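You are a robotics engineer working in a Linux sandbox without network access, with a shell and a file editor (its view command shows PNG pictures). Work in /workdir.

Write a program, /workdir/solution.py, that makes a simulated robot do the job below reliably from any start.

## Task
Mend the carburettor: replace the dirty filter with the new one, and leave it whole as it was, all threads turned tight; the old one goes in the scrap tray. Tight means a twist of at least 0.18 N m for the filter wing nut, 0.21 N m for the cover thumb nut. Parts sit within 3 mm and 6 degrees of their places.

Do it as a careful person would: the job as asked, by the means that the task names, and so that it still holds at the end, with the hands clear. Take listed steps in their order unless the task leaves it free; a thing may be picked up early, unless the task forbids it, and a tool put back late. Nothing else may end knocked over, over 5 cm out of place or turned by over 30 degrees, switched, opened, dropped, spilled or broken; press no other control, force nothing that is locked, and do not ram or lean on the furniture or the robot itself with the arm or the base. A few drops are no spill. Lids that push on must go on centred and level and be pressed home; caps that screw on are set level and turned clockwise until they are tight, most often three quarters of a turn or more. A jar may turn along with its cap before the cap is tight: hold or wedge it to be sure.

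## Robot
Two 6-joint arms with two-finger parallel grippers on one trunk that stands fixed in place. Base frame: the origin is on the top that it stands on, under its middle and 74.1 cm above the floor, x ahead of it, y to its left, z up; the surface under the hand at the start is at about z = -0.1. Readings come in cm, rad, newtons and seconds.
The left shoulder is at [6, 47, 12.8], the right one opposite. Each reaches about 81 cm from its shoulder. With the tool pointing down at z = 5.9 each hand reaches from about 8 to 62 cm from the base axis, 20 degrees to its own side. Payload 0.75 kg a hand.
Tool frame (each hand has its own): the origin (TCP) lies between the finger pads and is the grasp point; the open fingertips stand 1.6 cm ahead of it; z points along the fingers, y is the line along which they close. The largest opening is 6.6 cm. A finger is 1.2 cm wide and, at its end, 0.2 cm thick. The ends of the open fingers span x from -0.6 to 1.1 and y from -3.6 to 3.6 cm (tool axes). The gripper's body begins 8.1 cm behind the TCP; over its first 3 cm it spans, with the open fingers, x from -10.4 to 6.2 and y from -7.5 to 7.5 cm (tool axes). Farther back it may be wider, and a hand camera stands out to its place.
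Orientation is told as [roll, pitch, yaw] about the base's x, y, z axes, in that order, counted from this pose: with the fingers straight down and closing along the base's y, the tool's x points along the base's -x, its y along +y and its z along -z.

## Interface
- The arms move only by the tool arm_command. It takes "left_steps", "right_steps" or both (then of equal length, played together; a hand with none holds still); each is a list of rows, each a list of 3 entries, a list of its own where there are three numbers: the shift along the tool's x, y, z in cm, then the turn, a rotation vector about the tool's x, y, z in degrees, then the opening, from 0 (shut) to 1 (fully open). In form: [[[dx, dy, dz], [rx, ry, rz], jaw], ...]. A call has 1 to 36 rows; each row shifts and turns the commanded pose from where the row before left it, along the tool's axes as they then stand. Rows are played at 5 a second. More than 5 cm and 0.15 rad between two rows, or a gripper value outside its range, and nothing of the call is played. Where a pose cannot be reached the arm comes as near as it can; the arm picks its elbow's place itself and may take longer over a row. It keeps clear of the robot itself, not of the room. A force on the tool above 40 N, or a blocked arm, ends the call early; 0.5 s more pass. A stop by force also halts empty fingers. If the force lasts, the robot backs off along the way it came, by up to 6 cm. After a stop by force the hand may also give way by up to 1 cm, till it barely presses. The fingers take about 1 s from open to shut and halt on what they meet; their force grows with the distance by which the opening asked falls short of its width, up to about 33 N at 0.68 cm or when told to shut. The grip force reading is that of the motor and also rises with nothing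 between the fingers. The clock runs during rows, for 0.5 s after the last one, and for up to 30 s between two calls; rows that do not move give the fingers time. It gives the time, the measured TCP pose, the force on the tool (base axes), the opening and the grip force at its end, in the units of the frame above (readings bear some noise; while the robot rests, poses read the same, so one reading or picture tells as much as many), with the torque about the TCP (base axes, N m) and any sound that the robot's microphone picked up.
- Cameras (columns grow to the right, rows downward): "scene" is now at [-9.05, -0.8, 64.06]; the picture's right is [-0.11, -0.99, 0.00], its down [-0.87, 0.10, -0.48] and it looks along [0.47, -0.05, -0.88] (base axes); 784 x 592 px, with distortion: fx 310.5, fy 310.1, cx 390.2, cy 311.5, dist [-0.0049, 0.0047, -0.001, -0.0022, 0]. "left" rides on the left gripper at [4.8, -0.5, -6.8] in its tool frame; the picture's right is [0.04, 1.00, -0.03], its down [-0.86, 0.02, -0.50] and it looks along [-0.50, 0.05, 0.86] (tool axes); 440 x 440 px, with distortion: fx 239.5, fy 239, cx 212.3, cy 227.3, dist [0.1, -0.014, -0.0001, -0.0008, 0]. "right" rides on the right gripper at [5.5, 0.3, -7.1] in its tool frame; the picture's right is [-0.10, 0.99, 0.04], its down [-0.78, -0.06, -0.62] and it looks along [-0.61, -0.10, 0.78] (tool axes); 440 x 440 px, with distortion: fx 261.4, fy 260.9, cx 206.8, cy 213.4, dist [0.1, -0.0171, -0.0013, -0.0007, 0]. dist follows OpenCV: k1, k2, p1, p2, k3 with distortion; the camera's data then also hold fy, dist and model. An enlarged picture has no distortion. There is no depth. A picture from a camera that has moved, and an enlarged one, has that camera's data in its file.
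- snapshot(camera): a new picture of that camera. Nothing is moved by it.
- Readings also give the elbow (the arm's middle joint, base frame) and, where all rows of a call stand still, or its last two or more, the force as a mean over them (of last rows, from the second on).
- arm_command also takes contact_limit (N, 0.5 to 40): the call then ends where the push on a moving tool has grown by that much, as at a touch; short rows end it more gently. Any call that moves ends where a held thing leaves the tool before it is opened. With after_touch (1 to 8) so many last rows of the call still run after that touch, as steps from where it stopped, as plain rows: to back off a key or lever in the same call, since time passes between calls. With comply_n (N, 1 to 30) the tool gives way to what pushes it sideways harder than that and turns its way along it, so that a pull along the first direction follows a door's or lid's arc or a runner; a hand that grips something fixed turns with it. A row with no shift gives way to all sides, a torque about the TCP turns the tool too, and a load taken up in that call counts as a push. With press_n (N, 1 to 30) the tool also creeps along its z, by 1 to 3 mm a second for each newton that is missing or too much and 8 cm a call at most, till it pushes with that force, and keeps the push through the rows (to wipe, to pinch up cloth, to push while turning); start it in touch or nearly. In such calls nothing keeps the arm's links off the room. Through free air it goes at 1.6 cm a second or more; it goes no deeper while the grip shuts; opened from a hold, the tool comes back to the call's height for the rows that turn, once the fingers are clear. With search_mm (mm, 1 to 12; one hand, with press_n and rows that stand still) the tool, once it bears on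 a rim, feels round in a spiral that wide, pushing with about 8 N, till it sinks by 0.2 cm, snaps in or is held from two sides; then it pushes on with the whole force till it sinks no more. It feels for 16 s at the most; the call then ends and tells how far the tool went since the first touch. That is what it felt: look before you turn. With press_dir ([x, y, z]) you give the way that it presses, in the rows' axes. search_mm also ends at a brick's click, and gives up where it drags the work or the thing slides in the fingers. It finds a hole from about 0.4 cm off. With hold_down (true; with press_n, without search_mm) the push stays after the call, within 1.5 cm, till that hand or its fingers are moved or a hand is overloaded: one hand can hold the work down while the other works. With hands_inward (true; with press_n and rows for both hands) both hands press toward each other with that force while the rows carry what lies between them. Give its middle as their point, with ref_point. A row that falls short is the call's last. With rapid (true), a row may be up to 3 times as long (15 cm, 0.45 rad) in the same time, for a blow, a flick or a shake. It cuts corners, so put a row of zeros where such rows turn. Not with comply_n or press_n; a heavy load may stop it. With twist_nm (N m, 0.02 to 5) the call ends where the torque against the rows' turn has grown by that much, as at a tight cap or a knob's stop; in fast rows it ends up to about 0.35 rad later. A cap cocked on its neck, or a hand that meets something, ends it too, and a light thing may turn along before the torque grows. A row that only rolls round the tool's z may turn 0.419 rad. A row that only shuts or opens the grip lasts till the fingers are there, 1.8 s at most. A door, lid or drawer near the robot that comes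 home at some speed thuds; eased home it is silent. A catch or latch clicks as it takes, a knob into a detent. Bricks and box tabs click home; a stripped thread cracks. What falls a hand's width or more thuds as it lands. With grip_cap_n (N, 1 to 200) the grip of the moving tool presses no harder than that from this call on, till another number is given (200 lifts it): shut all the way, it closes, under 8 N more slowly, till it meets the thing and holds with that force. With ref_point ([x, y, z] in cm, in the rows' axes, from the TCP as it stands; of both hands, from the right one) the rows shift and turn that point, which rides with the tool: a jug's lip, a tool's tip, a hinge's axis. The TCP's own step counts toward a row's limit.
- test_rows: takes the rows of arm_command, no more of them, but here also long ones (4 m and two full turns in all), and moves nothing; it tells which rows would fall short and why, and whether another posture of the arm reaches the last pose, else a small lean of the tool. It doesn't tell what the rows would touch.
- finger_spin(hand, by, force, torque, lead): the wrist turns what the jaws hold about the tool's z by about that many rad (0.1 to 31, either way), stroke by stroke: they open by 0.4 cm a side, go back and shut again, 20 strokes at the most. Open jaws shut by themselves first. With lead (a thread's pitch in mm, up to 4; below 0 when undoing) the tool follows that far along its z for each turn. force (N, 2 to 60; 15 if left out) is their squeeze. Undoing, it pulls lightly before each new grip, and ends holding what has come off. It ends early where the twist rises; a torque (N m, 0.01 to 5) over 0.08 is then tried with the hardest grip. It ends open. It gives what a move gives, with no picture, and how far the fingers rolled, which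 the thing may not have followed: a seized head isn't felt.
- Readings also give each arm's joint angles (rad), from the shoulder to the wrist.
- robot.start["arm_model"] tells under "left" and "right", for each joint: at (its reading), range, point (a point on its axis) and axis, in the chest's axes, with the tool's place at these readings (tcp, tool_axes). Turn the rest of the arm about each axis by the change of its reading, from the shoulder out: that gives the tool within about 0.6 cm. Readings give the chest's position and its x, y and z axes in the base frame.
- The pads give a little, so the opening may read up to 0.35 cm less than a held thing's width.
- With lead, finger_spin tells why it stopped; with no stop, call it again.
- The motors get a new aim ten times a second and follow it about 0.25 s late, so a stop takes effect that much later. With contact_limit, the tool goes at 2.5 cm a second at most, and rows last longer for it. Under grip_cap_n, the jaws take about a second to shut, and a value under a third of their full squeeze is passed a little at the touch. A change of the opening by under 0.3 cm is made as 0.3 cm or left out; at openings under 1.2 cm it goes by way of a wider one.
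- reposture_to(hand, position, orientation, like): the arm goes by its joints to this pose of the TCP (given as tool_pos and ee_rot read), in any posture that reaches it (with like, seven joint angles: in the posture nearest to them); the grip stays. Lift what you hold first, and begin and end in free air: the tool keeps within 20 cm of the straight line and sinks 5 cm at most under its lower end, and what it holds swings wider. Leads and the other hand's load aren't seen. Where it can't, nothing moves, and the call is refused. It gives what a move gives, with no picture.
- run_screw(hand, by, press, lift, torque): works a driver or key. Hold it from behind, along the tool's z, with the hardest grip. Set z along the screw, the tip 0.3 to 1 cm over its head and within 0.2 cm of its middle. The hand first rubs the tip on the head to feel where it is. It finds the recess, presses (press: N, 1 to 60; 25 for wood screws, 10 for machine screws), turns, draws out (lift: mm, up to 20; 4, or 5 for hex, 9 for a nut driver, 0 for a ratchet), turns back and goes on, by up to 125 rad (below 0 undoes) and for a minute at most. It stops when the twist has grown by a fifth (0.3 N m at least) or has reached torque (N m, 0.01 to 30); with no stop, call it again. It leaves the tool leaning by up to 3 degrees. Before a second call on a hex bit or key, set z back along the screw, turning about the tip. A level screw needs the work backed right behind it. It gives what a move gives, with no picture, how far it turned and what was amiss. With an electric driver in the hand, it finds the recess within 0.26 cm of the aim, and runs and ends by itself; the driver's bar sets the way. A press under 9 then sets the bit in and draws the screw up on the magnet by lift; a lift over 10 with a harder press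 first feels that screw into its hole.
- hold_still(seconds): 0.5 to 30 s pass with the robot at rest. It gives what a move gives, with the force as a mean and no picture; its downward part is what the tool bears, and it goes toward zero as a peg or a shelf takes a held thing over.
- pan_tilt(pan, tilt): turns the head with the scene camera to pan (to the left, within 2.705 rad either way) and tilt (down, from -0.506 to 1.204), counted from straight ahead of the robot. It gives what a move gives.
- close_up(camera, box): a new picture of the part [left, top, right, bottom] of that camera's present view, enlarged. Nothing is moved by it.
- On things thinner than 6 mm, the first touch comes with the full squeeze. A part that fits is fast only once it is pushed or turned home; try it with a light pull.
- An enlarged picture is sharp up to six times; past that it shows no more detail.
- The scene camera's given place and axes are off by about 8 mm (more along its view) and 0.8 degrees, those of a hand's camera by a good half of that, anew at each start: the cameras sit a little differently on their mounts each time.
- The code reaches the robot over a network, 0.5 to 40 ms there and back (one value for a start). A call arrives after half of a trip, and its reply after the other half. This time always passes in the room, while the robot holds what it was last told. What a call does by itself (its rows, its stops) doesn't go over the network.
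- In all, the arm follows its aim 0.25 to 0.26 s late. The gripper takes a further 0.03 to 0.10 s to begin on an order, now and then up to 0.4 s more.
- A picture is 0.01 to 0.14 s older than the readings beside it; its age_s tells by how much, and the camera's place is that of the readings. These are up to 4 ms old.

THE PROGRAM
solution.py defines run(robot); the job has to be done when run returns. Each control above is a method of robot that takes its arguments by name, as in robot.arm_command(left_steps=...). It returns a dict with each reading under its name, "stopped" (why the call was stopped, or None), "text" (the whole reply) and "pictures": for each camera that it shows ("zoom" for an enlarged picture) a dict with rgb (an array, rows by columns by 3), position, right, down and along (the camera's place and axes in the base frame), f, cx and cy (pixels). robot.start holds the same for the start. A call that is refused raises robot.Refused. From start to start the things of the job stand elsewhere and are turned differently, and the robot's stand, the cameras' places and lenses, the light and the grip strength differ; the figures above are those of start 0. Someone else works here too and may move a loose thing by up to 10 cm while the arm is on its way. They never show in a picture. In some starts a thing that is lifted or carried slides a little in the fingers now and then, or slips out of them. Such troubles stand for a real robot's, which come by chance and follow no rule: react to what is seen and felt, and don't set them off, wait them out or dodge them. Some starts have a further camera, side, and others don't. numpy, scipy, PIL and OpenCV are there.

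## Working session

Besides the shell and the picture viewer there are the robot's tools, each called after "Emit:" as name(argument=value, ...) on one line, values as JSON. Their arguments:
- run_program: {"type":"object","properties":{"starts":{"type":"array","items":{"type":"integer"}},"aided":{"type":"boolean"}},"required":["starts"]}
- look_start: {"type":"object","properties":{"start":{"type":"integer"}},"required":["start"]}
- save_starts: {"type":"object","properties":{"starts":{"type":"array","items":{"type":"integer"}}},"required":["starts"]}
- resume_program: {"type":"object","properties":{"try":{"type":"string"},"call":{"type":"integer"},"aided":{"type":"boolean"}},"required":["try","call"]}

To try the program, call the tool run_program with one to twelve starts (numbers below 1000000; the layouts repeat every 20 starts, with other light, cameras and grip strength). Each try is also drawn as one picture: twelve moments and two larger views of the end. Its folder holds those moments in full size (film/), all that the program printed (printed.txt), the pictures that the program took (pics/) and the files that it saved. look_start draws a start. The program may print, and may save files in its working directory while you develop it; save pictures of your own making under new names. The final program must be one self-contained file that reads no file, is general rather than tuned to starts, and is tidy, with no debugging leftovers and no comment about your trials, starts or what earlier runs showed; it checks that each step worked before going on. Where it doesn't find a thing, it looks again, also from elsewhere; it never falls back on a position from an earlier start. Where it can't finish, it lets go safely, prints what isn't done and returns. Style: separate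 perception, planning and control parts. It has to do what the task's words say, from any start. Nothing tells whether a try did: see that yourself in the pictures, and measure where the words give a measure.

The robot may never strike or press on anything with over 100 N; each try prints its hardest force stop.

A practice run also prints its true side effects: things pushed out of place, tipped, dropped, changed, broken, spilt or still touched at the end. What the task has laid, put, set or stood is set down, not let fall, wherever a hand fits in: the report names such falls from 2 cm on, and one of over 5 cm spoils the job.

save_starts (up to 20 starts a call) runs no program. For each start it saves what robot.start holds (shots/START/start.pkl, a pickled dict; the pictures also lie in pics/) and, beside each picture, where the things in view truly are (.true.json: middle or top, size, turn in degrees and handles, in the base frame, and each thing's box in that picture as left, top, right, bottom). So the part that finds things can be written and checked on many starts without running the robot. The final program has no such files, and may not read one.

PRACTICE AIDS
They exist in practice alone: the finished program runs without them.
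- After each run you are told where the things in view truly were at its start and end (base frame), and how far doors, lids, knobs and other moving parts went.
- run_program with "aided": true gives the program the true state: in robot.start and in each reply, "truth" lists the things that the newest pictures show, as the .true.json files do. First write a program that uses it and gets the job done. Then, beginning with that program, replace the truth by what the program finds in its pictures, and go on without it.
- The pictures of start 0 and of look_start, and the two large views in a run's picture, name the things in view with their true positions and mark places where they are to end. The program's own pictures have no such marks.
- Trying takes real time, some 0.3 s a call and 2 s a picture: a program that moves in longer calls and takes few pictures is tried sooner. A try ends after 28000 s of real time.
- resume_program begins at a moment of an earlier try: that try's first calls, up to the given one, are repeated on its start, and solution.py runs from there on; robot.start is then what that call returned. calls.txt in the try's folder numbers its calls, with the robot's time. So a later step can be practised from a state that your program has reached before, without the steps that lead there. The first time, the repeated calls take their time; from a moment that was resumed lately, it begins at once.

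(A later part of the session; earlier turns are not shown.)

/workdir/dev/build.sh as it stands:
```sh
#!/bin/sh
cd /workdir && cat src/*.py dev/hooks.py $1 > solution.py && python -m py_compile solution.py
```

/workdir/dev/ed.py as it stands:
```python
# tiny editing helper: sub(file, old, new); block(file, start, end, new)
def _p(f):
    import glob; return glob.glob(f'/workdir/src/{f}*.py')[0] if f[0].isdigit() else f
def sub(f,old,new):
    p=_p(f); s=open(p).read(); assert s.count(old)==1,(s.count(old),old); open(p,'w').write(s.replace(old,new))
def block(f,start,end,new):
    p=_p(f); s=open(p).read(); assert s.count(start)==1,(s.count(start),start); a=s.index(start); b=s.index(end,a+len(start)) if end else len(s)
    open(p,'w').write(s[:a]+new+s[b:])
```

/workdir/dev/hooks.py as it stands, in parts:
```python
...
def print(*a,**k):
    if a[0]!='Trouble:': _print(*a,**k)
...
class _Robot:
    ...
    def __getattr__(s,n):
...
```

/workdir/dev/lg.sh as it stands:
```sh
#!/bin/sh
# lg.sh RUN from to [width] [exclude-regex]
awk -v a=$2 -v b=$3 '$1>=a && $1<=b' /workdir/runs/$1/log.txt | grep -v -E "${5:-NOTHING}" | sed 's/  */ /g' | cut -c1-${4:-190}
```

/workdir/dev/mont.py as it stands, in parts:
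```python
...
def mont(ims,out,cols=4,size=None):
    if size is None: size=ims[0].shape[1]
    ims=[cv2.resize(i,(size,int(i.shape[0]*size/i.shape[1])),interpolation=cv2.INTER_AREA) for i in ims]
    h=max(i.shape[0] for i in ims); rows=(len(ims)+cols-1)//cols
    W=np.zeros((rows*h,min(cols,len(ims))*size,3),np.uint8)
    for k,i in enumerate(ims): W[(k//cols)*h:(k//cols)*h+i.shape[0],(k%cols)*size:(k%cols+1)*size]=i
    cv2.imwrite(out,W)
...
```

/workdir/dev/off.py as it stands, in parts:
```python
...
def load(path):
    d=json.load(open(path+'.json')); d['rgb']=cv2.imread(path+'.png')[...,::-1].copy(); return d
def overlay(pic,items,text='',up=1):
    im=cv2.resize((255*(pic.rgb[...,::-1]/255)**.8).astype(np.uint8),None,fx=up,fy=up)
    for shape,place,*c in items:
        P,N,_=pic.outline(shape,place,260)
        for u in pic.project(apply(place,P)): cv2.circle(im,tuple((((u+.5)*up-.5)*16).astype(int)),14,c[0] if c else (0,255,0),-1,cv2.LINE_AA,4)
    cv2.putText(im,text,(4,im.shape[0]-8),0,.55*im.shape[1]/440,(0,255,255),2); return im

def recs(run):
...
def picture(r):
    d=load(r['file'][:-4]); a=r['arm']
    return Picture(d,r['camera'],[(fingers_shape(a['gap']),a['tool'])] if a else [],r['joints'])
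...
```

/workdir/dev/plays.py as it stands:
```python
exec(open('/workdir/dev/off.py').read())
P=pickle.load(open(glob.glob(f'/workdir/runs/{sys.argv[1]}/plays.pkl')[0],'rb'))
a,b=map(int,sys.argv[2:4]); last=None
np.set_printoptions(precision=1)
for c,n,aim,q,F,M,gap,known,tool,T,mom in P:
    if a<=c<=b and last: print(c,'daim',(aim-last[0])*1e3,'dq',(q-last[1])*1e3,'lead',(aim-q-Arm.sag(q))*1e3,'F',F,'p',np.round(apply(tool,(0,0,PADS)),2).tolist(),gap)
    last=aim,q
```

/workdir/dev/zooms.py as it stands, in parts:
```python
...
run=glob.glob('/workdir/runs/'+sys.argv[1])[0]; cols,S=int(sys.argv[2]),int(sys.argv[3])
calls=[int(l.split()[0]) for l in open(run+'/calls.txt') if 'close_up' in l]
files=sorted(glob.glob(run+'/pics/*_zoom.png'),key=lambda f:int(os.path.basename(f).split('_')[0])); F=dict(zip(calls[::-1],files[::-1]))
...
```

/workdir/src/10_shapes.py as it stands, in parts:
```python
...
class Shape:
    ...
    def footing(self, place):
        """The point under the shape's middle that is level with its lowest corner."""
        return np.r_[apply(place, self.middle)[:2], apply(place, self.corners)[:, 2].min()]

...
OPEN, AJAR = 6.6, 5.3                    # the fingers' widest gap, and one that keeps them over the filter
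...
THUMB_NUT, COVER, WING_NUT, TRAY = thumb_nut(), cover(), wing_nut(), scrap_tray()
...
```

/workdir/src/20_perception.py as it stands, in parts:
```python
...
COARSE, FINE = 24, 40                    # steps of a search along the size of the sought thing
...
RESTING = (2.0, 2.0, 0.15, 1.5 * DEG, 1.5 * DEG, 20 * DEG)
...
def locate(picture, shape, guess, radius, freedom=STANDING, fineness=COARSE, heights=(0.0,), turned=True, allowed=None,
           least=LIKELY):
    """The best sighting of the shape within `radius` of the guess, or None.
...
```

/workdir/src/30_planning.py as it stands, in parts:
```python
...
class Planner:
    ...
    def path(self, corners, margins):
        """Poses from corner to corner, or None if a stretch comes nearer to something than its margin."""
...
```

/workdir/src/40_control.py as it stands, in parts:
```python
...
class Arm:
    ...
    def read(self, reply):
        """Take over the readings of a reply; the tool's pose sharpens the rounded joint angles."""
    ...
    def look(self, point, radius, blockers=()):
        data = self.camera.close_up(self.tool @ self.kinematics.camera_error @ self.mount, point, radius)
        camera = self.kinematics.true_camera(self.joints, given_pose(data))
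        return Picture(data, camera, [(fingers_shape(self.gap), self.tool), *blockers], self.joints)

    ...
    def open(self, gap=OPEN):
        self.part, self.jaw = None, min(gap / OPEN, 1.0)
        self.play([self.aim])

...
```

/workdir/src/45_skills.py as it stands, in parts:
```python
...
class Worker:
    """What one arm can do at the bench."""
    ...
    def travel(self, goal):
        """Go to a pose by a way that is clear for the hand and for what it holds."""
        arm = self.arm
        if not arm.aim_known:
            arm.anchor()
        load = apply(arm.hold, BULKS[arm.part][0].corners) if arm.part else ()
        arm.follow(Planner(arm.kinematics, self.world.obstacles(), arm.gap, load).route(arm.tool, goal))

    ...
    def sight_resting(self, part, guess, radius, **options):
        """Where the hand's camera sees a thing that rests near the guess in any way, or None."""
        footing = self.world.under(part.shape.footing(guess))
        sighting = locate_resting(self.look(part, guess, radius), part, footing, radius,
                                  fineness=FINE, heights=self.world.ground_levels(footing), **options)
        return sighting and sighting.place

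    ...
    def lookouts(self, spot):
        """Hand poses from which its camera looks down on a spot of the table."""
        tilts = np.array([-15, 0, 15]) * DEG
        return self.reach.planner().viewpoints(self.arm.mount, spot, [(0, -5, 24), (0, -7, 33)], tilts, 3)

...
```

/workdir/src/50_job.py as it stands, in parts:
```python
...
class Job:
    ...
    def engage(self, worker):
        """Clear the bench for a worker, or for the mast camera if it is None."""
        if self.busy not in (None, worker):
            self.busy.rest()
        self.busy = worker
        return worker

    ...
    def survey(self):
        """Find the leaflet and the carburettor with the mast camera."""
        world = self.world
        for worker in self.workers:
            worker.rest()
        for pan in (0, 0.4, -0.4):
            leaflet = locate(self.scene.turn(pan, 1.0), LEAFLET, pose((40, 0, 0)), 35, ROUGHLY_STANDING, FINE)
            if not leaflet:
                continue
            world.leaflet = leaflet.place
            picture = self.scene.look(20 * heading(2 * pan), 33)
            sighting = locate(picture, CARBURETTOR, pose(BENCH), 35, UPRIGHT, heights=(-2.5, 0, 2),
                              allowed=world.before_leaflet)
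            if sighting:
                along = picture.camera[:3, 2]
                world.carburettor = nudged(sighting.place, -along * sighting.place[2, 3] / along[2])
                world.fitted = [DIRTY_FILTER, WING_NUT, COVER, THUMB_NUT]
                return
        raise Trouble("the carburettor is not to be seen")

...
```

View /workdir/runs/054_start1016/film.png

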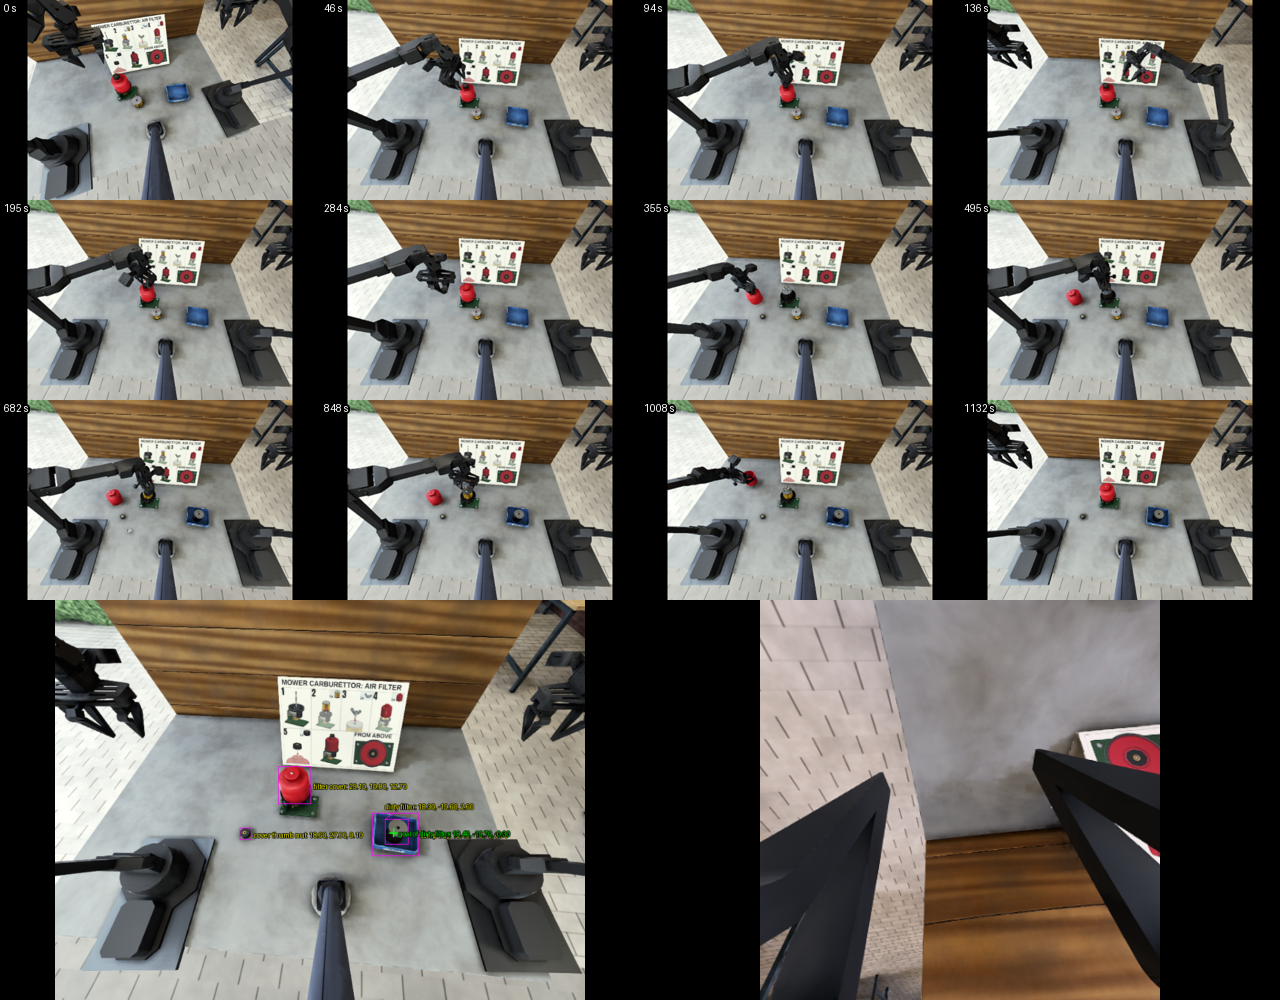

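View /tmp/m.png

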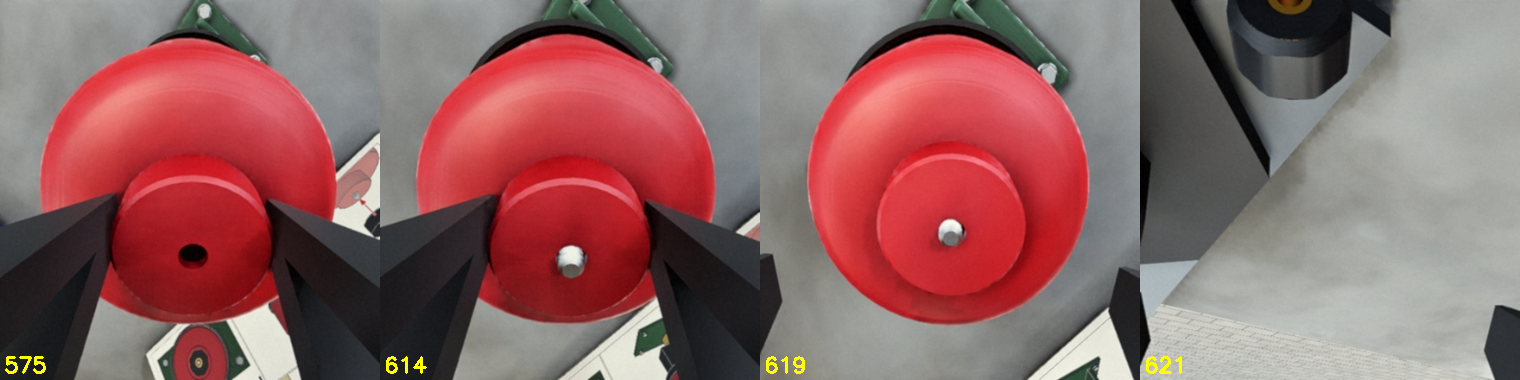

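```bash
cd /workdir && cat > /tmp/v.py <<'E'
exec(open('/workdir/dev/off.py').read())
run='/workdir/runs/053_start1016'; R=pickle.load(open(run+'/recs.pkl','rb'))
files=sorted(glob.glob(run+'/pics/*_zoom.png'),key=lambda f:int(os.path.basename(f).split('_')[0]))
Z=sorted({r['zoom'] for r in R}); F=dict(zip(Z[::-1],files[::-1])); ims=[]
P=[r for r in R if r['zoom']==600 and r['place'] is not None][0]['place']
for z in (589,591,596,598,600):
    r=[r for r in R if r['zoom']==z][0]; r['file']=F[z]; p=picture(r)
    s=locate(p,THUMB_NUT.shape,P,1.0,RESTING,FINE,least=0); print(z,s and s.score)
    ims.append(overlay(p,[(THUMB_NUT.shape,s.place if s else P)],str(z),2))
mont(ims,'/tmp/m.png',3,500)
E
python /tmp/v.py
```

```text
589 0.6714213039817353
591 0.4251911309821705
596 None
598 0.628013474280171
600 0.5548505932398053
```

View /tmp/m.png

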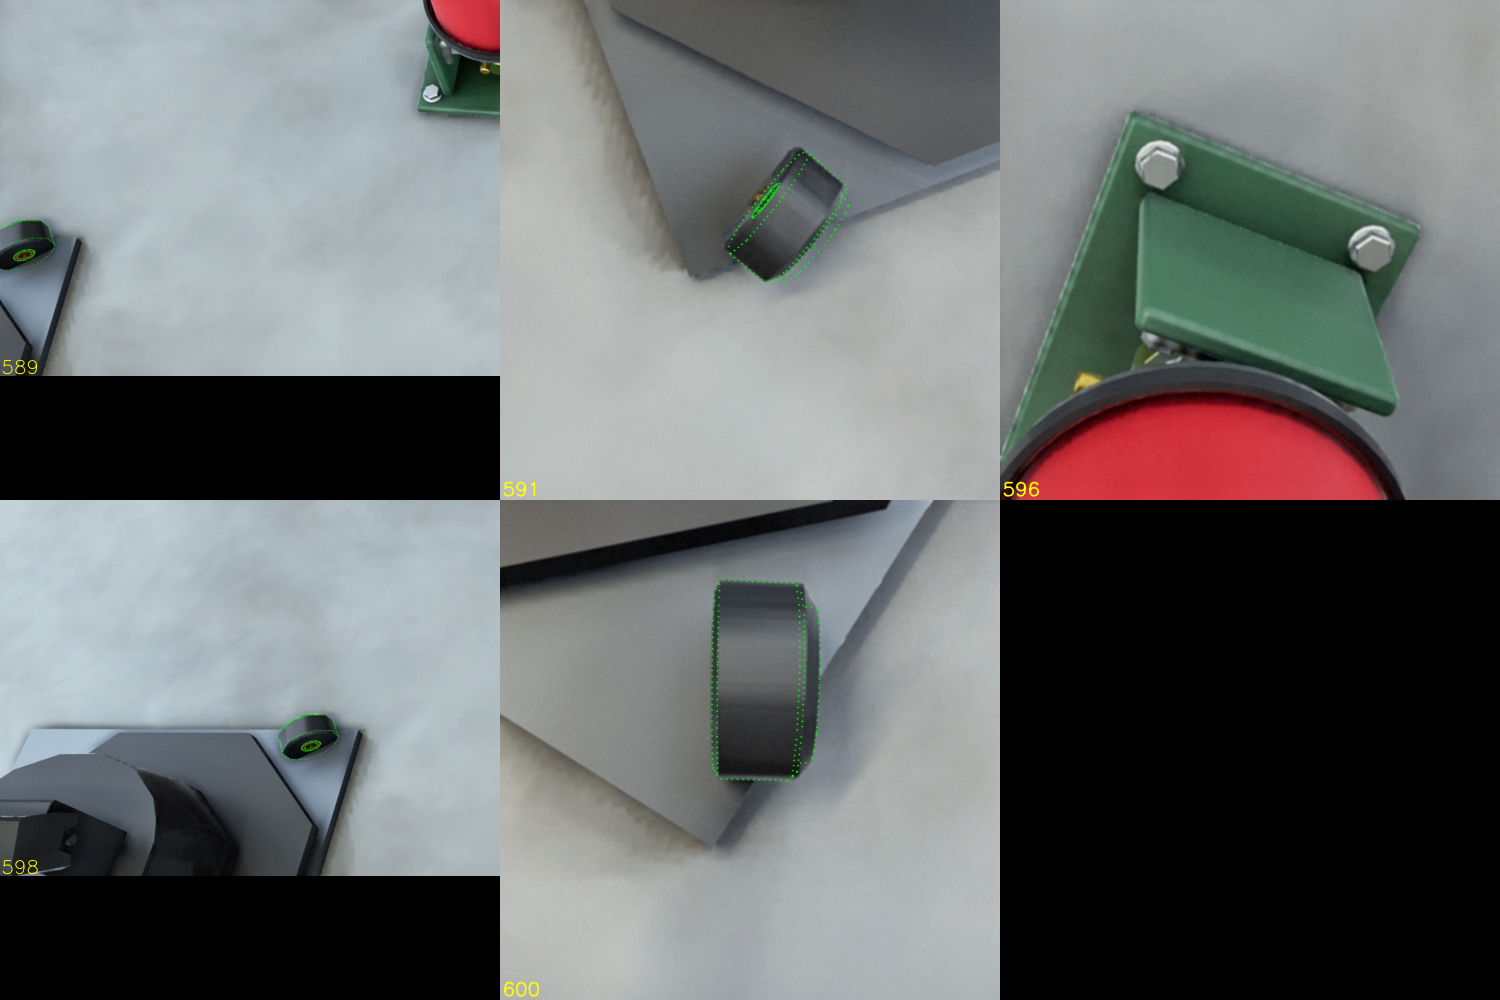

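```bash
cd /workdir && cat > /tmp/e.py <<'E'
exec(open('/workdir/dev/ed.py').read())
sub('50','''        for worker in self.workers:
            for tool in worker.lookouts(part.shape.footing(place))[:1]:
                self.engage(worker).travel(tool)
                return worker.sight_resting(part, place, 4, least=0.5) is not None
        return False
''','''        lookouts = [(worker, tool) for worker in self.workers for tool in worker.lookouts(part.shape.footing(place))]
        for worker, tool in lookouts[:2]:
            self.engage(worker).travel(tool)
            if worker.sight_resting(part, place, 4, least=0.5) is not None:
                return True
        return False
''')
E
python /tmp/e.py && python dev/lint.py && cat > dev/slips.py <<'E'

# practice-only: let go of the held part now and then in mid-carry, to exercise the recovery
Job.TRIES=6
_rng=np.random.default_rng(); _S['left']=3
_travel=Worker.travel
def _travel2(self,goal):
    _S['carry']=self.arm if self.arm.part and _S['left'] and _rng.random()<0.33 else None
    try: return _travel(self,goal)
    finally: _S['carry']=None
Worker.travel=_travel2
def _arm_command(s,**k):
    a=_S.get('carry'); rows=a and k.get(a.name+'_steps')
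    if rows and len(rows)>10:
        n=_rng.integers(1,min(len(rows)-2,26)); _S['left']-=1; _S['carry']=None
        for r in rows[n:n+3]: r[2]=min((a.gap+0.7)/OPEN,1)
        rows[n+3:]=[[[0,0,0],[0,0,0],j] for j in [rows[n][2]]+[0]*6]
    return _Robot.__getattr__(s,'arm_command')(**k)
_Robot.arm_command=_arm_command
_log_print=print
def print(*a,**k):
    if not str(a[0]).startswith('The '): _log_print(*a,**k)
E
sed -i "s/_S.setdefault('troubles',\[\]).append(f\"{_S\['calls'\]}:{e}\"\[:70\])/_S.setdefault('troubles',[]).append(f\"{_S['calls']}:{e}\".replace('the ','').replace(' from fingers','')[:50])/" dev/hooks.py && grep -c "from fingers" dev/hooks.py && sh dev/build.sh dev/slips.py
```

```text
nodoc wing_nut; nodoc run; 1858 lines
1
```

Emit:
run_program(starts=[401,402,403,404,405,406,407,408,409,410,411,412], aided=true)

```text
start 401: the program ran to its end; ended at 2070 s after 534 calls; force stops 0; side effects: none; picture: runs/055_start401/film.png
truly, at the start (base frame, cm): new filter middle [32.0, -2.8, 2.4], turned 103.0 degrees; filter cover middle [27.9, 12.6, 12.9], turned -83.0 degrees; cover thumb nut middle [27.9, 12.6, 18.5], turned 136.0 degrees; scrap tray top [25.8, -15.4, -0.1], turned -65.0 degrees; leaflet middle [49.1, 25.4, 12.8], turned -79.0 degrees; scrap tray middle [25.8, -15.4, 1.1], turned -65.0 degrees
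truly, at the end (base frame, cm): new filter middle [32.0, -2.8, 2.4], turned 103.0 degrees; filter cover middle [35.3, 23.3, 4.3], turned -175.0 degrees; filter wing nut middle [27.9, 12.6, 14.9], turned -83.0 degrees; cover thumb nut middle [17.8, 20.8, 0.3], turned 36.0 degrees; dirty filter middle [27.9, 12.6, 11.2], turned -83.0 degrees; scrap tray top [25.8, -15.4, -0.1], turned -65.0 degrees; leaflet middle [49.1, 25.4, 12.8], turned -79.0 degrees; scrap tray middle [25.8, -15.4, 1.1], turned -65.0 degrees
Not done: take off the cover; take off the wing nut; scrap the dirty filter; fit the new filter; fit the wing nut; fit the cover; fit the thumb nut; check on the dirty filter
peak 22 cpu 506 ['117:thumb nut slipped', '133:cover slipped', '206:cover is not to be seen', '286:cover is not to be seen', '366:cover is not to be seen', '446:cover is not to be seen', '526:cover is not to be seen']

start 402: the program ran to its end; ended at 802 s after 388 calls; force stops 0; side effects: none; picture: runs/055_start402/film.png
truly, at the start (base frame, cm): new filter middle [29.7, -1.9, 2.3], turned -44.0 degrees; filter cover middle [18.1, 6.9, 12.9], turned -86.0 degrees; cover thumb nut middle [18.1, 6.9, 18.3], turned -86.0 degrees; scrap tray top [21.4, -15.1, -0.2], turned 180.0 degrees; scrap tray middle [21.4, -15.1, 1.0], turned 180.0 degrees; leaflet middle [48.8, 12.1, 12.7], turned -90.0 degrees
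truly, at the end (base frame, cm): new filter middle [18.1, 6.8, 11.1], turned -54.0 degrees; filter cover middle [23.9, 29.8, 4.0], turned -19.0 degrees; filter wing nut middle [1.6, 35.5, 0.3], turned -172.0 degrees; cover thumb nut middle [11.8, 24.1, 0.2], turned 175.0 degrees; dirty filter middle [20.6, -15.7, 2.7], turned -90.0 degrees; scrap tray top [21.4, -15.1, -0.2], turned 180.0 degrees; scrap tray middle [21.4, -15.1, 1.0], turned 180.0 degrees
Not done: fit the wing nut; fit the cover; fit the thumb nut; check on the dirty filter
peak 20 cpu 146 ['319:wing nut slipped', '357:wing nut slipped', '368:wing nut is out of reach', '373:wing nut is out of reach', '378:wing nut is out of reach', '383:wing nut is out of reach']

start 403: the program ran to its end; ended at 3005 s after 1018 calls; force stops 0; side effects: af old was dropped, not set down; picture: runs/055_start403/film.png
truly, at the start (base frame, cm): new filter middle [20.4, 6.4, 2.2], turned 52.0 degrees; filter cover middle [30.2, 13.1, 12.7], turned -85.0 degrees; cover thumb nut middle [30.2, 13.1, 18.1], turned -85.0 degrees; scrap tray top [32.5, -11.8, -0.3], turned -171.0 degrees; leaflet middle [53.0, 1.7, 12.6], turned -88.0 degrees
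truly, at the end (base frame, cm): new filter middle [30.2, 13.1, 11.0], turned 128.0 degrees; filter cover middle [40.4, 52.2, 4.1], turned -14.0 degrees; filter wing nut middle [30.2, 13.1, 14.8], turned 120.0 degrees; cover thumb nut middle [18.4, 26.6, 0.1], turned 169.0 degrees; dirty filter middle [35.7, -13.7, 2.6], turned -97.0 degrees; scrap tray top [32.4, -11.8, -0.3], turned -171.0 degrees
Not done: fit the cover; fit the thumb nut; check on the dirty filter
peak 23 cpu 559 ['318:dirty filter slipped', '322:left arm falls short', '586:cover slipped', '669:cover is not to be seen', '755:cover is not to be seen', '841:cover is not to be seen', '924:cover is not to be seen', '1010:cover is not to be seen']

start 404: the program ran to its end; ended at 1457 s after 875 calls; force stops 0; side effects: af cover was dropped, not set down; af new was dropped, not set down; picture: runs/055_start404/film.png
truly, at the start (base frame, cm): new filter middle [33.1, -1.1, 2.2], turned -160.0 degrees; filter cover middle [32.7, 11.5, 12.7], turned -87.0 degrees; cover thumb nut middle [32.7, 11.5, 18.1], turned 28.0 degrees; scrap tray top [25.2, -19.3, -0.3], turned -85.0 degrees; scrap tray middle [25.2, -19.3, 0.9], turned -85.0 degrees; leaflet middle [56.1, 19.6, 12.6], turned -78.0 degrees
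truly, at the end (base frame, cm): new filter middle [32.8, 11.5, 11.0], turned 153.0 degrees; filter cover middle [32.7, 11.4, 12.7], turned -35.0 degrees; cover thumb nut middle [32.7, 11.5, 18.1], turned -32.0 degrees; dirty filter middle [24.8, -19.4, 2.6], turned -109.0 degrees; scrap tray top [25.2, -19.3, -0.3], turned -85.0 degrees; scrap tray middle [25.2, -19.3, 0.9], turned -85.0 degrees; leaflet middle [56.1, 19.6, 12.6], turned -78.0 degrees
Done.
peak 24 cpu 55 ['364:new filter slipped', '607:cover slipped', '637:cover did not go down to its seat', '652:cover slipped', '749:fingers missed thumb nut']

start 405: the program ran to its end; ended at 3076 s after 749 calls; force stops 0; side effects: af old was dropped, not set down; picture: runs/055_start405/film.png
truly, at the start (base frame, cm): new filter middle [30.7, -8.7, 2.6], turned 88.0 degrees; filter cover middle [28.4, 9.1, 13.1], turned -89.0 degrees; cover thumb nut middle [28.4, 9.1, 18.7], turned 148.0 degrees; scrap tray top [20.7, -21.4, 0.1], turned -95.0 degrees; scrap tray middle [20.7, -21.4, 1.3], turned -95.0 degrees; leaflet middle [60.2, 0.6, 13.0], turned -86.0 degrees
truly, at the end (base frame, cm): new filter middle [30.7, -8.7, 2.6], turned 88.0 degrees; filter cover middle [6.9, 21.1, 4.3], turned -119.0 degrees; filter wing nut middle [38.1, 14.9, 0.5], turned -174.0 degrees; cover thumb nut middle [18.8, 27.0, 0.5], turned 146.0 degrees; dirty filter middle [28.5, 9.1, 11.4], turned -92.0 degrees; scrap tray top [20.7, -21.4, 0.1], turned -95.0 degrees; scrap tray middle [20.7, -21.4, 1.3], turned -95.0 degrees
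Not done: scrap the dirty filter; fit the new filter; fit the wing nut; fit the cover; fit the thumb nut; check on the dirty filter
peak 21 cpu 1058 ['261:wing nut slipped', '368:dirty filter slipped', '453:dirty filter is not to be seen', '523:dirty filter is not to be seen', '599:dirty filter is not to be seen', '669:dirty filter is not to be seen', '739:dirty filter is not to be seen']

start 406: the program ran to its end; ended at 1359 s after 790 calls; force stops 0; side effects: af old was dropped, not set down; picture: runs/055_start406/film.png
truly, at the start (base frame, cm): new filter middle [32.5, -6.6, 2.4], turned -30.0 degrees; filter cover middle [22.9, 12.0, 12.9], turned -89.0 degrees; cover thumb nut middle [22.9, 12.0, 18.3], turned -89.0 degrees; scrap tray top [18.4, -17.0, -0.1], turned -94.0 degrees; scrap tray middle [18.4, -17.0, 1.1], turned -94.0 degrees; leaflet middle [49.9, 3.2, 12.8], turned -85.0 degrees
truly, at the end (base frame, cm): new filter middle [22.9, 12.1, 11.2], turned -49.0 degrees; filter cover middle [22.9, 12.0, 12.9], turned -89.0 degrees; cover thumb nut middle [22.9, 12.0, 18.3], turned 148.0 degrees; dirty filter middle [20.0, -21.0, 2.6], turned -5.0 degrees; scrap tray top [18.5, -17.5, -0.1], turned -95.0 degrees; scrap tray middle [18.5, -17.5, 1.1], turned -95.0 degrees
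Done.
peak 23 cpu 88 ['147:thumb nut slipped', '352:dirty filter slipped', '372:new filter is not where it was']

start 407: the program ran to its end; ended at 1414 s after 772 calls; force stops 0; side effects: none; picture: runs/055_start407/film.png
truly, at the start (base frame, cm): new filter middle [24.2, 3.3, 2.1], turned -90.0 degrees; filter cover middle [29.1, 12.2, 12.6], turned -83.0 degrees; cover thumb nut middle [29.1, 12.2, 18.1], turned 156.0 degrees; scrap tray top [27.5, -18.4, -0.4], turned -79.0 degrees; scrap tray middle [27.5, -18.4, 0.8], turned -79.0 degrees; leaflet middle [56.8, 2.7, 12.5], turned -89.0 degrees
truly, at the end (base frame, cm): new filter middle [29.1, 12.2, 10.9], turned -39.0 degrees; filter cover middle [29.1, 12.2, 12.6], turned -83.0 degrees; cover thumb nut middle [29.1, 12.2, 18.0], turned 89.0 degrees; dirty filter middle [27.0, -17.7, 2.5], turned -79.0 degrees; scrap tray middle [27.5, -18.6, 0.8], turned -79.0 degrees
Done.
peak 25 cpu 135 ['154:cover slipped', '294:wing nut slipped', '429:wing nut slipped']

start 408: the program ran to its end; ended at 1099 s after 655 calls; force stops 0; side effects: none; picture: runs/055_start408/film.png
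truly, at the start (base frame, cm): new filter middle [37.3, -25.4, 2.6], turned -153.0 degrees; filter cover middle [29.7, -1.1, 13.1], turned -96.0 degrees; cover thumb nut middle [29.7, -1.1, 18.6], turned -146.0 degrees; scrap tray top [18.4, -30.8, 0.1], turned -106.0 degrees; scrap tray middle [18.4, -30.8, 1.3], turned -106.0 degrees
truly, at the end (base frame, cm): new filter middle [29.7, -1.0, 11.4], turned -147.0 degrees; filter cover middle [7.1, -14.7, 4.3], turned -70.0 degrees; filter wing nut middle [37.2, -24.0, 0.5], turned -32.0 degrees; cover thumb nut middle [18.2, -14.9, 0.5], turned -163.0 degrees; dirty filter middle [19.0, -30.7, 3.0], turned -52.0 degrees; scrap tray top [18.4, -30.8, 0.1], turned -106.0 degrees; scrap tray middle [18.4, -30.8, 1.3], turned -106.0 degrees
Not done: fit the wing nut; fit the cover; fit the thumb nut; check on the dirty filter
peak 38 cpu 126 ['346:dirty filter slipped', '418:new filter slipped', '495:wing nut slipped', '551:wing nut slipped', '574:fingers missed wing nut', '640:fingers missed wing nut', '643:no clear way for arm', '646:no clear way for arm']

start 409: the program ran to its end; ended at 7771 s after 1081 calls; force stops 2, the hardest at 42 N; side effects: none; picture: runs/055_start409/film.png
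truly, at the start (base frame, cm): new filter middle [30.1, -7.1, 2.7], turned 85.0 degrees; filter cover middle [24.6, 12.0, 13.2], turned -93.0 degrees; cover thumb nut middle [24.6, 12.0, 18.7], turned -10.0 degrees; scrap tray top [15.8, -19.3, 0.2], turned -102.0 degrees; leaflet middle [53.6, 8.5, 13.1], turned -96.0 degrees; scrap tray middle [15.8, -19.3, 1.4], turned -102.0 degrees
truly, at the end (base frame, cm): new filter middle [30.1, -7.1, 2.7], turned 85.0 degrees; filter cover middle [23.3, 11.8, 14.7], turned -91.0 degrees; cover thumb nut middle [18.3, 26.8, 0.6], turned -87.0 degrees; scrap tray top [15.8, -19.3, 0.2], turned -102.0 degrees; scrap tray middle [15.8, -19.3, 1.4], turned -102.0 degrees
Not done: take off the wing nut; scrap the dirty filter; fit the new filter; fit the wing nut; fit the cover; fit the thumb nut; check on the dirty filter
peak 22 cpu 4829 ['172:cover slipped', '190:wing nut is not to be seen on stud', '429:wing nut is not to be seen', '672:wing nut is not to be seen', '755:stopped in row 29 (right hand): force on tool ', '824:stopped in row 28 (right hand): force on tool ', '1072:wing nut is not to be seen']

start 410: the program ran to its end; ended at 1244 s after 731 calls; force stops 0; side effects: af old was dropped, not set down; picture: runs/055_start410/film.png
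truly, at the start (base frame, cm): new filter middle [31.0, 4.5, 2.1], turned 163.0 degrees; filter cover middle [20.6, 7.1, 12.6], turned -92.0 degrees; cover thumb nut middle [20.6, 7.1, 18.2], turned 145.0 degrees; scrap tray top [14.9, -8.4, -0.4], turned 109.0 degrees; leaflet middle [49.0, -1.1, 12.5], turned -83.0 degrees
truly, at the end (base frame, cm): new filter middle [20.7, 7.1, 10.9], turned 113.0 degrees; filter cover middle [20.6, 7.0, 12.6], turned -92.0 degrees; cover thumb nut middle [20.6, 7.1, 18.0], turned 117.0 degrees; dirty filter middle [14.1, -12.3, 2.5], turned -136.0 degrees; scrap tray top [15.0, -8.5, -0.4], turned 109.0 degrees
Done.
peak 22 cpu 68 ['350:dirty filter slipped']

start 411: the program ran to its end; ended at 1019 s after 643 calls; force stops 0; side effects: none; picture: runs/055_start411/film.png
truly, at the start (base frame, cm): new filter middle [18.1, 7.8, 2.8], turned 167.0 degrees; filter cover middle [29.2, 11.8, 13.3], turned -83.0 degrees; cover thumb nut middle [29.2, 11.8, 18.8], turned 98.0 degrees; scrap tray top [38.1, -11.5, 0.3], turned 63.0 degrees; leaflet middle [57.5, 19.6, 13.1], turned -82.0 degrees
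truly, at the end (base frame, cm): new filter middle [29.3, 11.8, 11.6], turned 124.0 degrees; filter cover middle [35.6, 18.7, 4.1], turned 85.0 degrees; filter wing nut middle [29.2, 11.8, 15.3], turned 119.0 degrees; cover thumb nut middle [15.9, 27.7, 0.7], turned 48.0 degrees; dirty filter middle [37.2, -12.8, 3.2], turned -85.0 degrees; scrap tray top [38.2, -11.5, 0.3], turned 63.0 degrees
Not done: fit the cover; fit the thumb nut; check on the dirty filter
peak 23 cpu 62 ['123:thumb nut slipped', '596:cover slipped', '619:cover is out of reach', '627:cover is out of reach', '631:cover is out of reach', '635:cover is out of reach', '639:cover is out of reach']

start 412: the program ran to its end; ended at 1501 s after 866 calls; force stops 0; side effects: none; picture: runs/055_start412/film.png
truly, at the start (base frame, cm): new filter middle [3.0, 13.8, 2.3], turned -144.0 degrees; filter cover middle [11.5, 5.3, 12.8], turned -90.0 degrees; cover thumb nut middle [11.5, 5.3, 18.3], turned 54.0 degrees; scrap tray top [3.7, -25.0, -0.2], turned -90.0 degrees; leaflet middle [37.9, 4.6, 12.6], turned -90.0 degrees; scrap tray middle [3.7, -25.0, 1.0], turned -90.0 degrees
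truly, at the end (base frame, cm): filter cover middle [11.4, 5.2, 12.8], turned -91.0 degrees; cover thumb nut middle [11.5, 5.3, 18.2], turned -28.0 degrees; dirty filter middle [3.5, -24.8, 2.7], turned -17.0 degrees
Done.
peak 25 cpu 83 ['132:thumb nut slipped', '427:fingers missed wing nut']
```

```bash
cd /workdir && sh dev/lg.sh 055_start401 133 146 170 'none|settle|anchor|TRAY|FILTER|STOP'; echo; sh dev/lg.sh 055_start403 586 600 170 'none|settle|anchor|TRAY|FILTER|STOP'; echo; sh dev/lg.sh 055_start409 172 190 170 'settle|anchor|TRAY|FILTER|STOP'; echo; sh dev/lg.sh 055_start411 596 619 170 'none|settle|anchor|TRAY|FILTER|STOP'
```

```text
 133 287 SOUND heard: thud
 133 287 !! travel Dropped the cover slipped from the fingers <T cover [35.3, 23.3, 4.3] y-175 t139>
 133 287 back_off
 136 292 look_over
 141 296 locate[0.7s] #141 THUMB_NUT 0.77 d [-0.01 0.01 -0.] [16.81 19.21 -0.61] yaw -1 lean [0.48 0.47]
 141 296 take_off cover
 142 296 locate[7.1s] #142 COVER 0.49 d [25.01 -14.68 -0.01] [44.61 15.42 3.68] yaw -138 lean [8.19 -81.81]
 142 296 locate[0.2s] #142 COVER 0.49 d [7.32 -9.8 0.01] [31.52 20.3 8.6] yaw -177 lean [0.06 0.01] v
 142 296 confirm cover [31.52 20.3 8.6] yaw -177 lean [0.06 0.01] v

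 586 981 SOUND heard: thud
 586 981 !! travel Dropped the cover slipped from the fingers <T cover [40.4, 52.2, 4.1] y-14 t139>
 586 981 back_off
 589 986 look_over
 593 988 locate[0.7s] #593 THUMB_NUT 0.77 d [-0.15 -1.12 0.] [17.87 25.94 -0.83] yaw -106 lean [0.01 0.01]
 594 988 put_on cover
 596 988 locate[6.9s] #596 COVER 0.41 d [20.82 6.84 0.04] [46.26 -13.66 3.51] yaw -95 lean [2.22 87.69] v
 596 988 confirm cover [46.26 -13.66 3.51] yaw -95 lean [2.22 87.69] v

 172 322 SOUND heard: thud
 172 322 !! travel Dropped the cover slipped from the fingers <T cover [23.3, 11.8, 14.7] y-91 t28>
 172 322 back_off
 175 327 look_over
 180 334 locate[0.7s] #180 THUMB_NUT 0.76 d [0.09 -0.3 0.] [18.09 26.71 -0.16] yaw -25 lean [0.01 0.01]
 180 334 take_off cover
 181 334 locate[0.4s] #181 COVER none
 181 334 locate[7.8s] #181 COVER 0.45 d [33.38 -19.01 0.] [47.11 -5.48 4.14] yaw 90 lean [2.78 87.22]
 181 334 locate[0.2s] #181 COVER none
 181 334 confirm cover [47.11 -5.48 4.14] yaw 90 lean [2.78 87.22]
 184 352 locate[0.0s] #184 COVER none
 184 352 locate[0.7s] #184 COVER 0.53 d [6.34 5.25 -0.06] [49.07 4.37 4.08] yaw -97 lean [-9.03 -80.9]
 184 352 locate[0.0s] #184 COVER none
 184 352 take_off wing nut
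 184 352 unscrew wing nut
 186 356 locate[0.3s] #186 WING_NUT none
 188 359 locate[0.2s] #188 WING_NUT none
 190 361 locate[0.3s] #190 WING_NUT none
 190 361 !! unscrew Trouble the wing nut is not to be seen on the stud
 190 361 back_off

 596 927 SOUND heard: thud, thud
 596 927 !! travel Dropped the cover slipped from the fingers <T cover [35.6, 18.7, 4.1] y85 t90>
 596 927 back_off
 599 931 look_over
 602 937 locate[0.6s] #602 THUMB_NUT 0.76 d [0. -0. 0.] [16.44 27.53 -0.21] yaw 12 lean [0.2 0.31]
 603 937 put_on cover
 611 956 locate[7.7s] #611 COVER 0.49 d [28.77 -3.41 0.04] [54.41 10.51 4.12] yaw 88 lean [0.08 -89.47] v
 611 956 confirm cover [54.41 10.51 4.12] yaw 88 lean [0.08 -89.47] v
 619 997 locate[3.2s] #619 COVER 0.65 d [15.14 5.17 -0.1] [40.78 19.09 3.98] yaw 172 lean [-86.24 3.68]
 619 997 fetch cover Site[30.03 12.38 8.58] y0 (left)
 619 997 !! fetch Trouble the cover is out of reach
 619 997 back_off
```

```bash
cd /workdir && cat > dev/multi.py <<'E'
# multi.py COLS SIZE run:call ... : close-ups of several runs
import sys,glob,os,cv2,numpy as np
cols,S=int(sys.argv[1]),int(sys.argv[2]); ims=[]
for a in sys.argv[3:]:
    n,c=a.split(':'); run=glob.glob(f'/workdir/runs/*{n}')[-1]
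    calls=[int(l.split()[0]) for l in open(run+'/calls.txt') if 'close_up' in l]
    files=sorted(glob.glob(run+'/pics/*_zoom.png'),key=lambda f:int(os.path.basename(f).split('_')[0])); F=dict(zip(calls[::-1],files[::-1]))
    im=cv2.imread(F[int(c)]); h,w=im.shape[:2]; im=cv2.copyMakeBorder(im,0,w-h,0,0,0); im=cv2.resize(im,(S,S),interpolation=cv2.INTER_AREA); cv2.putText(im,a[-9:],(4,S-8),0,.6,(0,255,255),2); ims.append(im)
while len(ims)%cols: ims.append(ims[0]*0)
cv2.imwrite('/tmp/m.png',np.vstack([np.hstack(ims[i:i+cols]) for i in range(0,len(ims),cols)]))
E
python dev/multi.py 3 450 401:142 403:596 409:181 409:184 409:186 411:619
```

```text
(no output)
```

View /tmp/m.png

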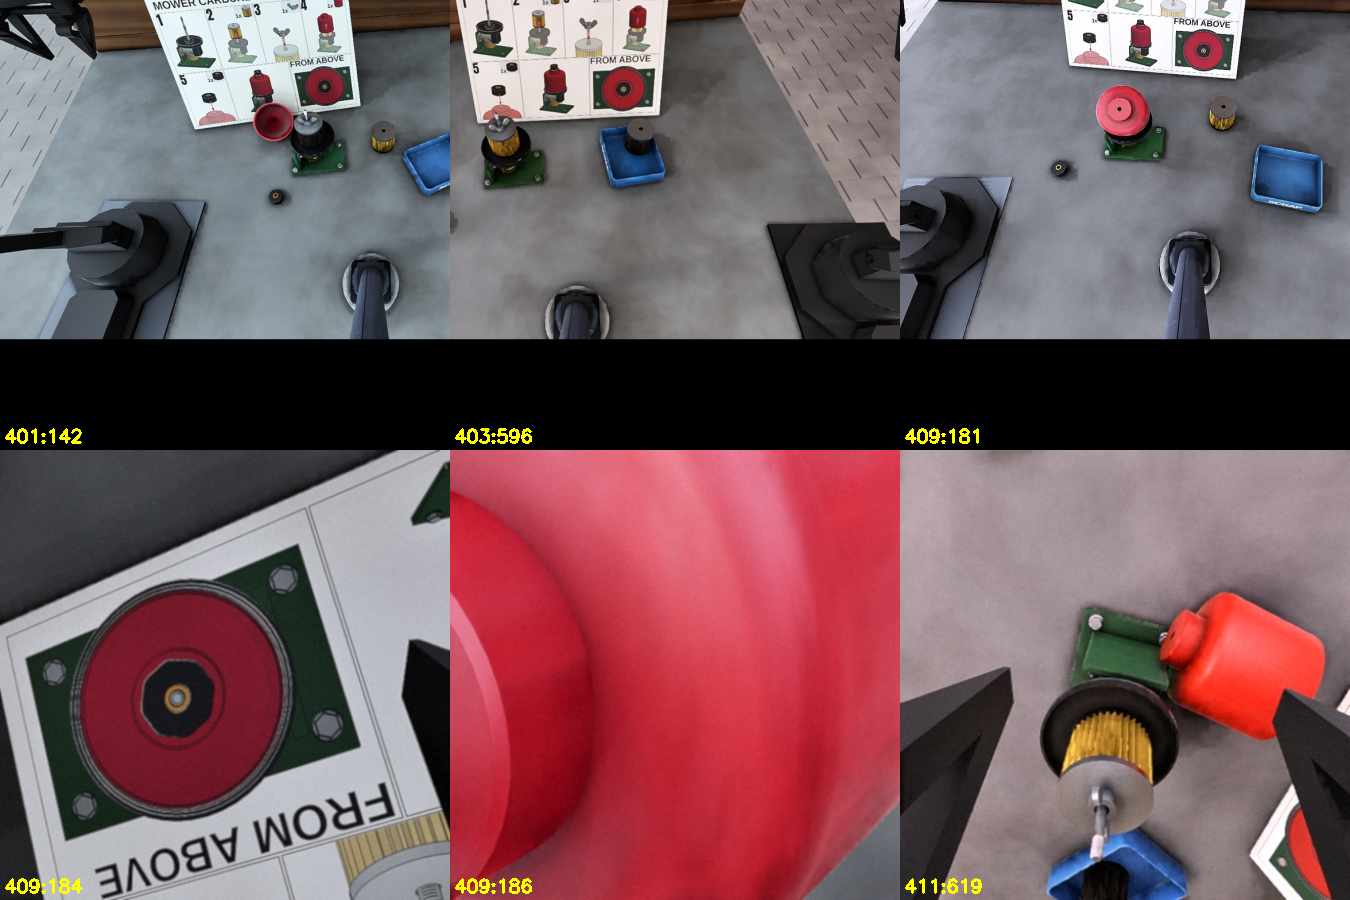

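```bash
cd /workdir && sh dev/lg.sh 055_start408 551 646 185 'none|settle|anchor|TRAY|FILTER|COVER|THUMB|look_over|SOUND' | cut -c1-185; echo; sh dev/lg.sh 055_start403 318 324 200 'SOUND'; echo; sh dev/lg.sh 055_start409 755 759 260 'none'; sh dev/lg.sh 055_start402 357 368 170 'none|settle|anchor|TRAY|FILTER|COVER|THUMB|look_over|SOUND'; python dev/plays.py 055_start403 317 324
```

```text
 551 934 STOP stopped in row 4 (right hand): the held thing left the tool; the commanded pose is now the measured one
 551 934 !! take Dropped the wing nut slipped from the fingers <T wing [32.5, -32.5, 0.4] y-146 t127>
 551 934 back_off
 560 946 put_on wing nut
 561 946 locate[4.4s] #561 WING_NUT 0.79 d [-0.23 -1.31 0.01] [31.86 -33.22 0.69] yaw -142 lean [-28.93 39.16] v
 561 946 fetch wing nut Site[28.79 -1.01 14.16] y0 (right)
 561 946 take Pick(wing nut w3.65 y-53 t30)
 563 971 locate[0.9s] #563 WING_NUT 0.70 d [0.62 -0.54 -0.09] [31.38 -33.23 0.59] yaw -142 lean [-29.8 38.91] v
 573 983 FORCE right [-16.2, -3.8, 26.7]
 574 988 FORCE right [-20.9, -5.3, 31.3]
 574 988 . shut (1) | r [1.68 -31.7 1.11] y-51 t 30.0 F [-20.9 -5.3 31.3] M -0.23 gap 6.19
 574 988 !! clasp Trouble the fingers missed the wing nut
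 574 988 back_off
 583 999 locate[3.3s] #583 WING_NUT 0.84 d [0.29 -0.26 -0.] [31.67 -33.5 0.59] yaw -139 lean [-31.35 37.49] v
 583 999 put_on wing nut
 583 999 fetch wing nut Site[28.79 -1.01 14.16] y0 (right)
 583 999 take Pick(wing nut w3.65 y-52 t30)
 585 1012 locate[1.0s] #585 WING_NUT 0.69 d [0.87 -0.75 -0.12] [31.14 -33.44 0.55] yaw -140 lean [-31.25 37.91] v
 604 1032 . shut (1) | r [1.66 -31.93 1.14] y-50 t 29.8 F [-4.8 -3.1 7.] M 0.00 gap 3.71 <T wing [31.7, -33.1, 0.4] y-138 t127>
 605 1035 set_down Site[36. -24. -0.44] tip 90 y57 <T wing [31.8, -33.2, 3.3] y-139 t126>
 607 1042 locate[0.0s] #607 WING_NUT 0.49 d [0.27 0.04 0.08] [36.74 -23.15 3.5] yaw -31 lean [-31.06 -58.93] v HOLD [-0.82 -0.01 1.34] yaw -91 lean [83.23 -1.47] <T wing [37.3, -23.8, 3
 616 1048 . lower (9) True | r [7.19 -22.89 1.37] y56 t -6.6 F [-1.2 -1.3 8.9] M 0.01 gap 3.71 foot [7.63 -22.26 0.83] <T wing [37.0, -23.9, 0.5] y-33 t90>
 619 1052 take Pick(wing nut w3.65 y57 t45) <T wing [37.2, -24.0, 0.5] y-32 t90>
 621 1057 locate[0.9s] #621 WING_NUT 0.63 d [1.42 0.41 -0.17] [36.53 -23.58 0.19] yaw -32 lean [-32.11 -57.88]
 621 1057 locate[1.0s] #621 WING_NUT 0.46 d [0.98 -0.29 -0.15] [36.09 -24.28 0.21] yaw 148 lean [31.69 58.31] v
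 640 1079 . shut (1) | r [3.97 -24.35 1.47] y41 t 53.9 F [0.5 1.2 3.] M -0.13 gap 0.00
 640 1079 !! clasp Trouble the fingers missed the wing nut
 640 1079 back_off
 643 1083 !! travel Trouble no clear way for the arm
 643 1083 back_off
 646 1087 !! travel Trouble no clear way for the arm
 646 1087 back_off

 318 552 !! travel Dropped the dirty filter slipped from the fingers <T dirty [35.7, -13.7, 2.6] y-97 t0> <T scrap [32.4, -11.8, 0.9] y-171 t0>
 318 552 back_off
 321 557 look_over
 322 560 !! travel Trouble the left arm falls short
 322 560 back_off

 755 5012 STOP stopped in row 29 (right hand): the force on the tool passed its limit at 42 N (the readings are from after the stop); the commanded pose is now the m
 755 5012 !! travel Trouble stopped in row 29 (right hand): the force on the tool passed its limit at 42 N (the readings are from after the stop); the commanded pose is now the measured one
 755 5012 back_off
 758 5016 look_over
 759 5017 . anchor (1) | r [35.42 -57.8 31.7] y-64 t 22.4 F [4. -0.6 2.3] M 0.06 gap 6.60
 357 768 !! travel Dropped the wing nut slipped from the fingers <T wing [1.6, 35.5, 0.3] y-172 t0>
 357 768 back_off
 367 786 put_on wing nut
 368 786 locate[1.7s] #368 WING_NUT 0.81 d [3.29 7.42 0.04] [1.27 36.59 -0.27] yaw 7 lean [-0.31 -0.21]
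 368 786 fetch wing nut Site[18.46 7.1 14.29] y0 (left)
 368 786 !! fetch Trouble the wing nut is out of reach
317 daim [   0.7  -86.7 -316.9   -1.1  371.5    1.8] dq [  -3.9  -68.2 -296.6    9.1  367.9  -12. ] lead [ -1.1 -10.  -12.3  -7.5   1.8   6.8] F [-0.3  1.  -4.2] p [30.26, 13.98, 23.25] 5.54
318 daim [ -205.6   994.  -1062.3    -2.7    62.1    10.4] dq [ -201.    984.7 -1128.8   -12.1   114.6    22.2] lead [ -5.7   9.2  54.1   1.8 -50.8  -4.9] F [-0.3  1.2 -0.2] p [32.85, -11.94, 10.92] 0.0
319 daim [  5.7  -9.2 -54.1  -1.8  50.8   4.9] dq [  0.5  -6.8 -34.6  -1.5  42.5   0.4] lead [ -0.5   6.7  34.5   1.5 -42.5  -0.4] F [-2.5  5.3 -2.1] p [32.72, -11.66, 12.32] 0.0
320 daim [0. 0. 0. 0. 0. 0.] dq [ 0.  -0.5 -2.4 -3.5  0.1  0.3] lead [ -0.6   7.2  36.9   5.  -42.5  -0.8] F [-2.7  6.3 -4.4] p [32.67, -11.72, 12.45] 6.61
321 daim [  2.4 -92.3 -42.2  -4.6  88.5   0.3] dq [   0.7  -54.2 -102.2    1.   114.8    0.7] lead [  1.1 -31.7  96.3  -0.5 -68.8  -1.1] F [  4.3 -10.4   1.6] p [32.24, -10.62, 18.77] 6.61
322 daim [ 722.7 -813.3  828.2    8.8  258.7  -11.3] dq [ 121.5 -136.2 -150.7   -1.3  150.8   -3.5] lead [ 602.4 -711.2 1073.5    9.5   39.2   -8.9] F [ 0.6 -2.  -1.7] p [37.03, -3.83, 31.16] 6.61
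323 daim [ -602.4   711.2 -1073.5    -9.5   -39.2     8.9] dq [ 0.2  3.8 -5.  -0.9  4.2 -1.1] lead [-0.2 -3.7  5.   0.9 -4.2  1.1] F [ 1.7 -2.9 -2. ] p [37.03, -3.83, 31.07] 6.61
324 daim [0. 0. 0. 0. 0. 0.] dq [0. 0. 0. 0. 0. 0.] lead [-0.2 -3.7  5.   0.9 -4.2  1.1] F [ 1.5 -2.8 -1.7] p [37.03, -3.83, 31.07] 6.61
```

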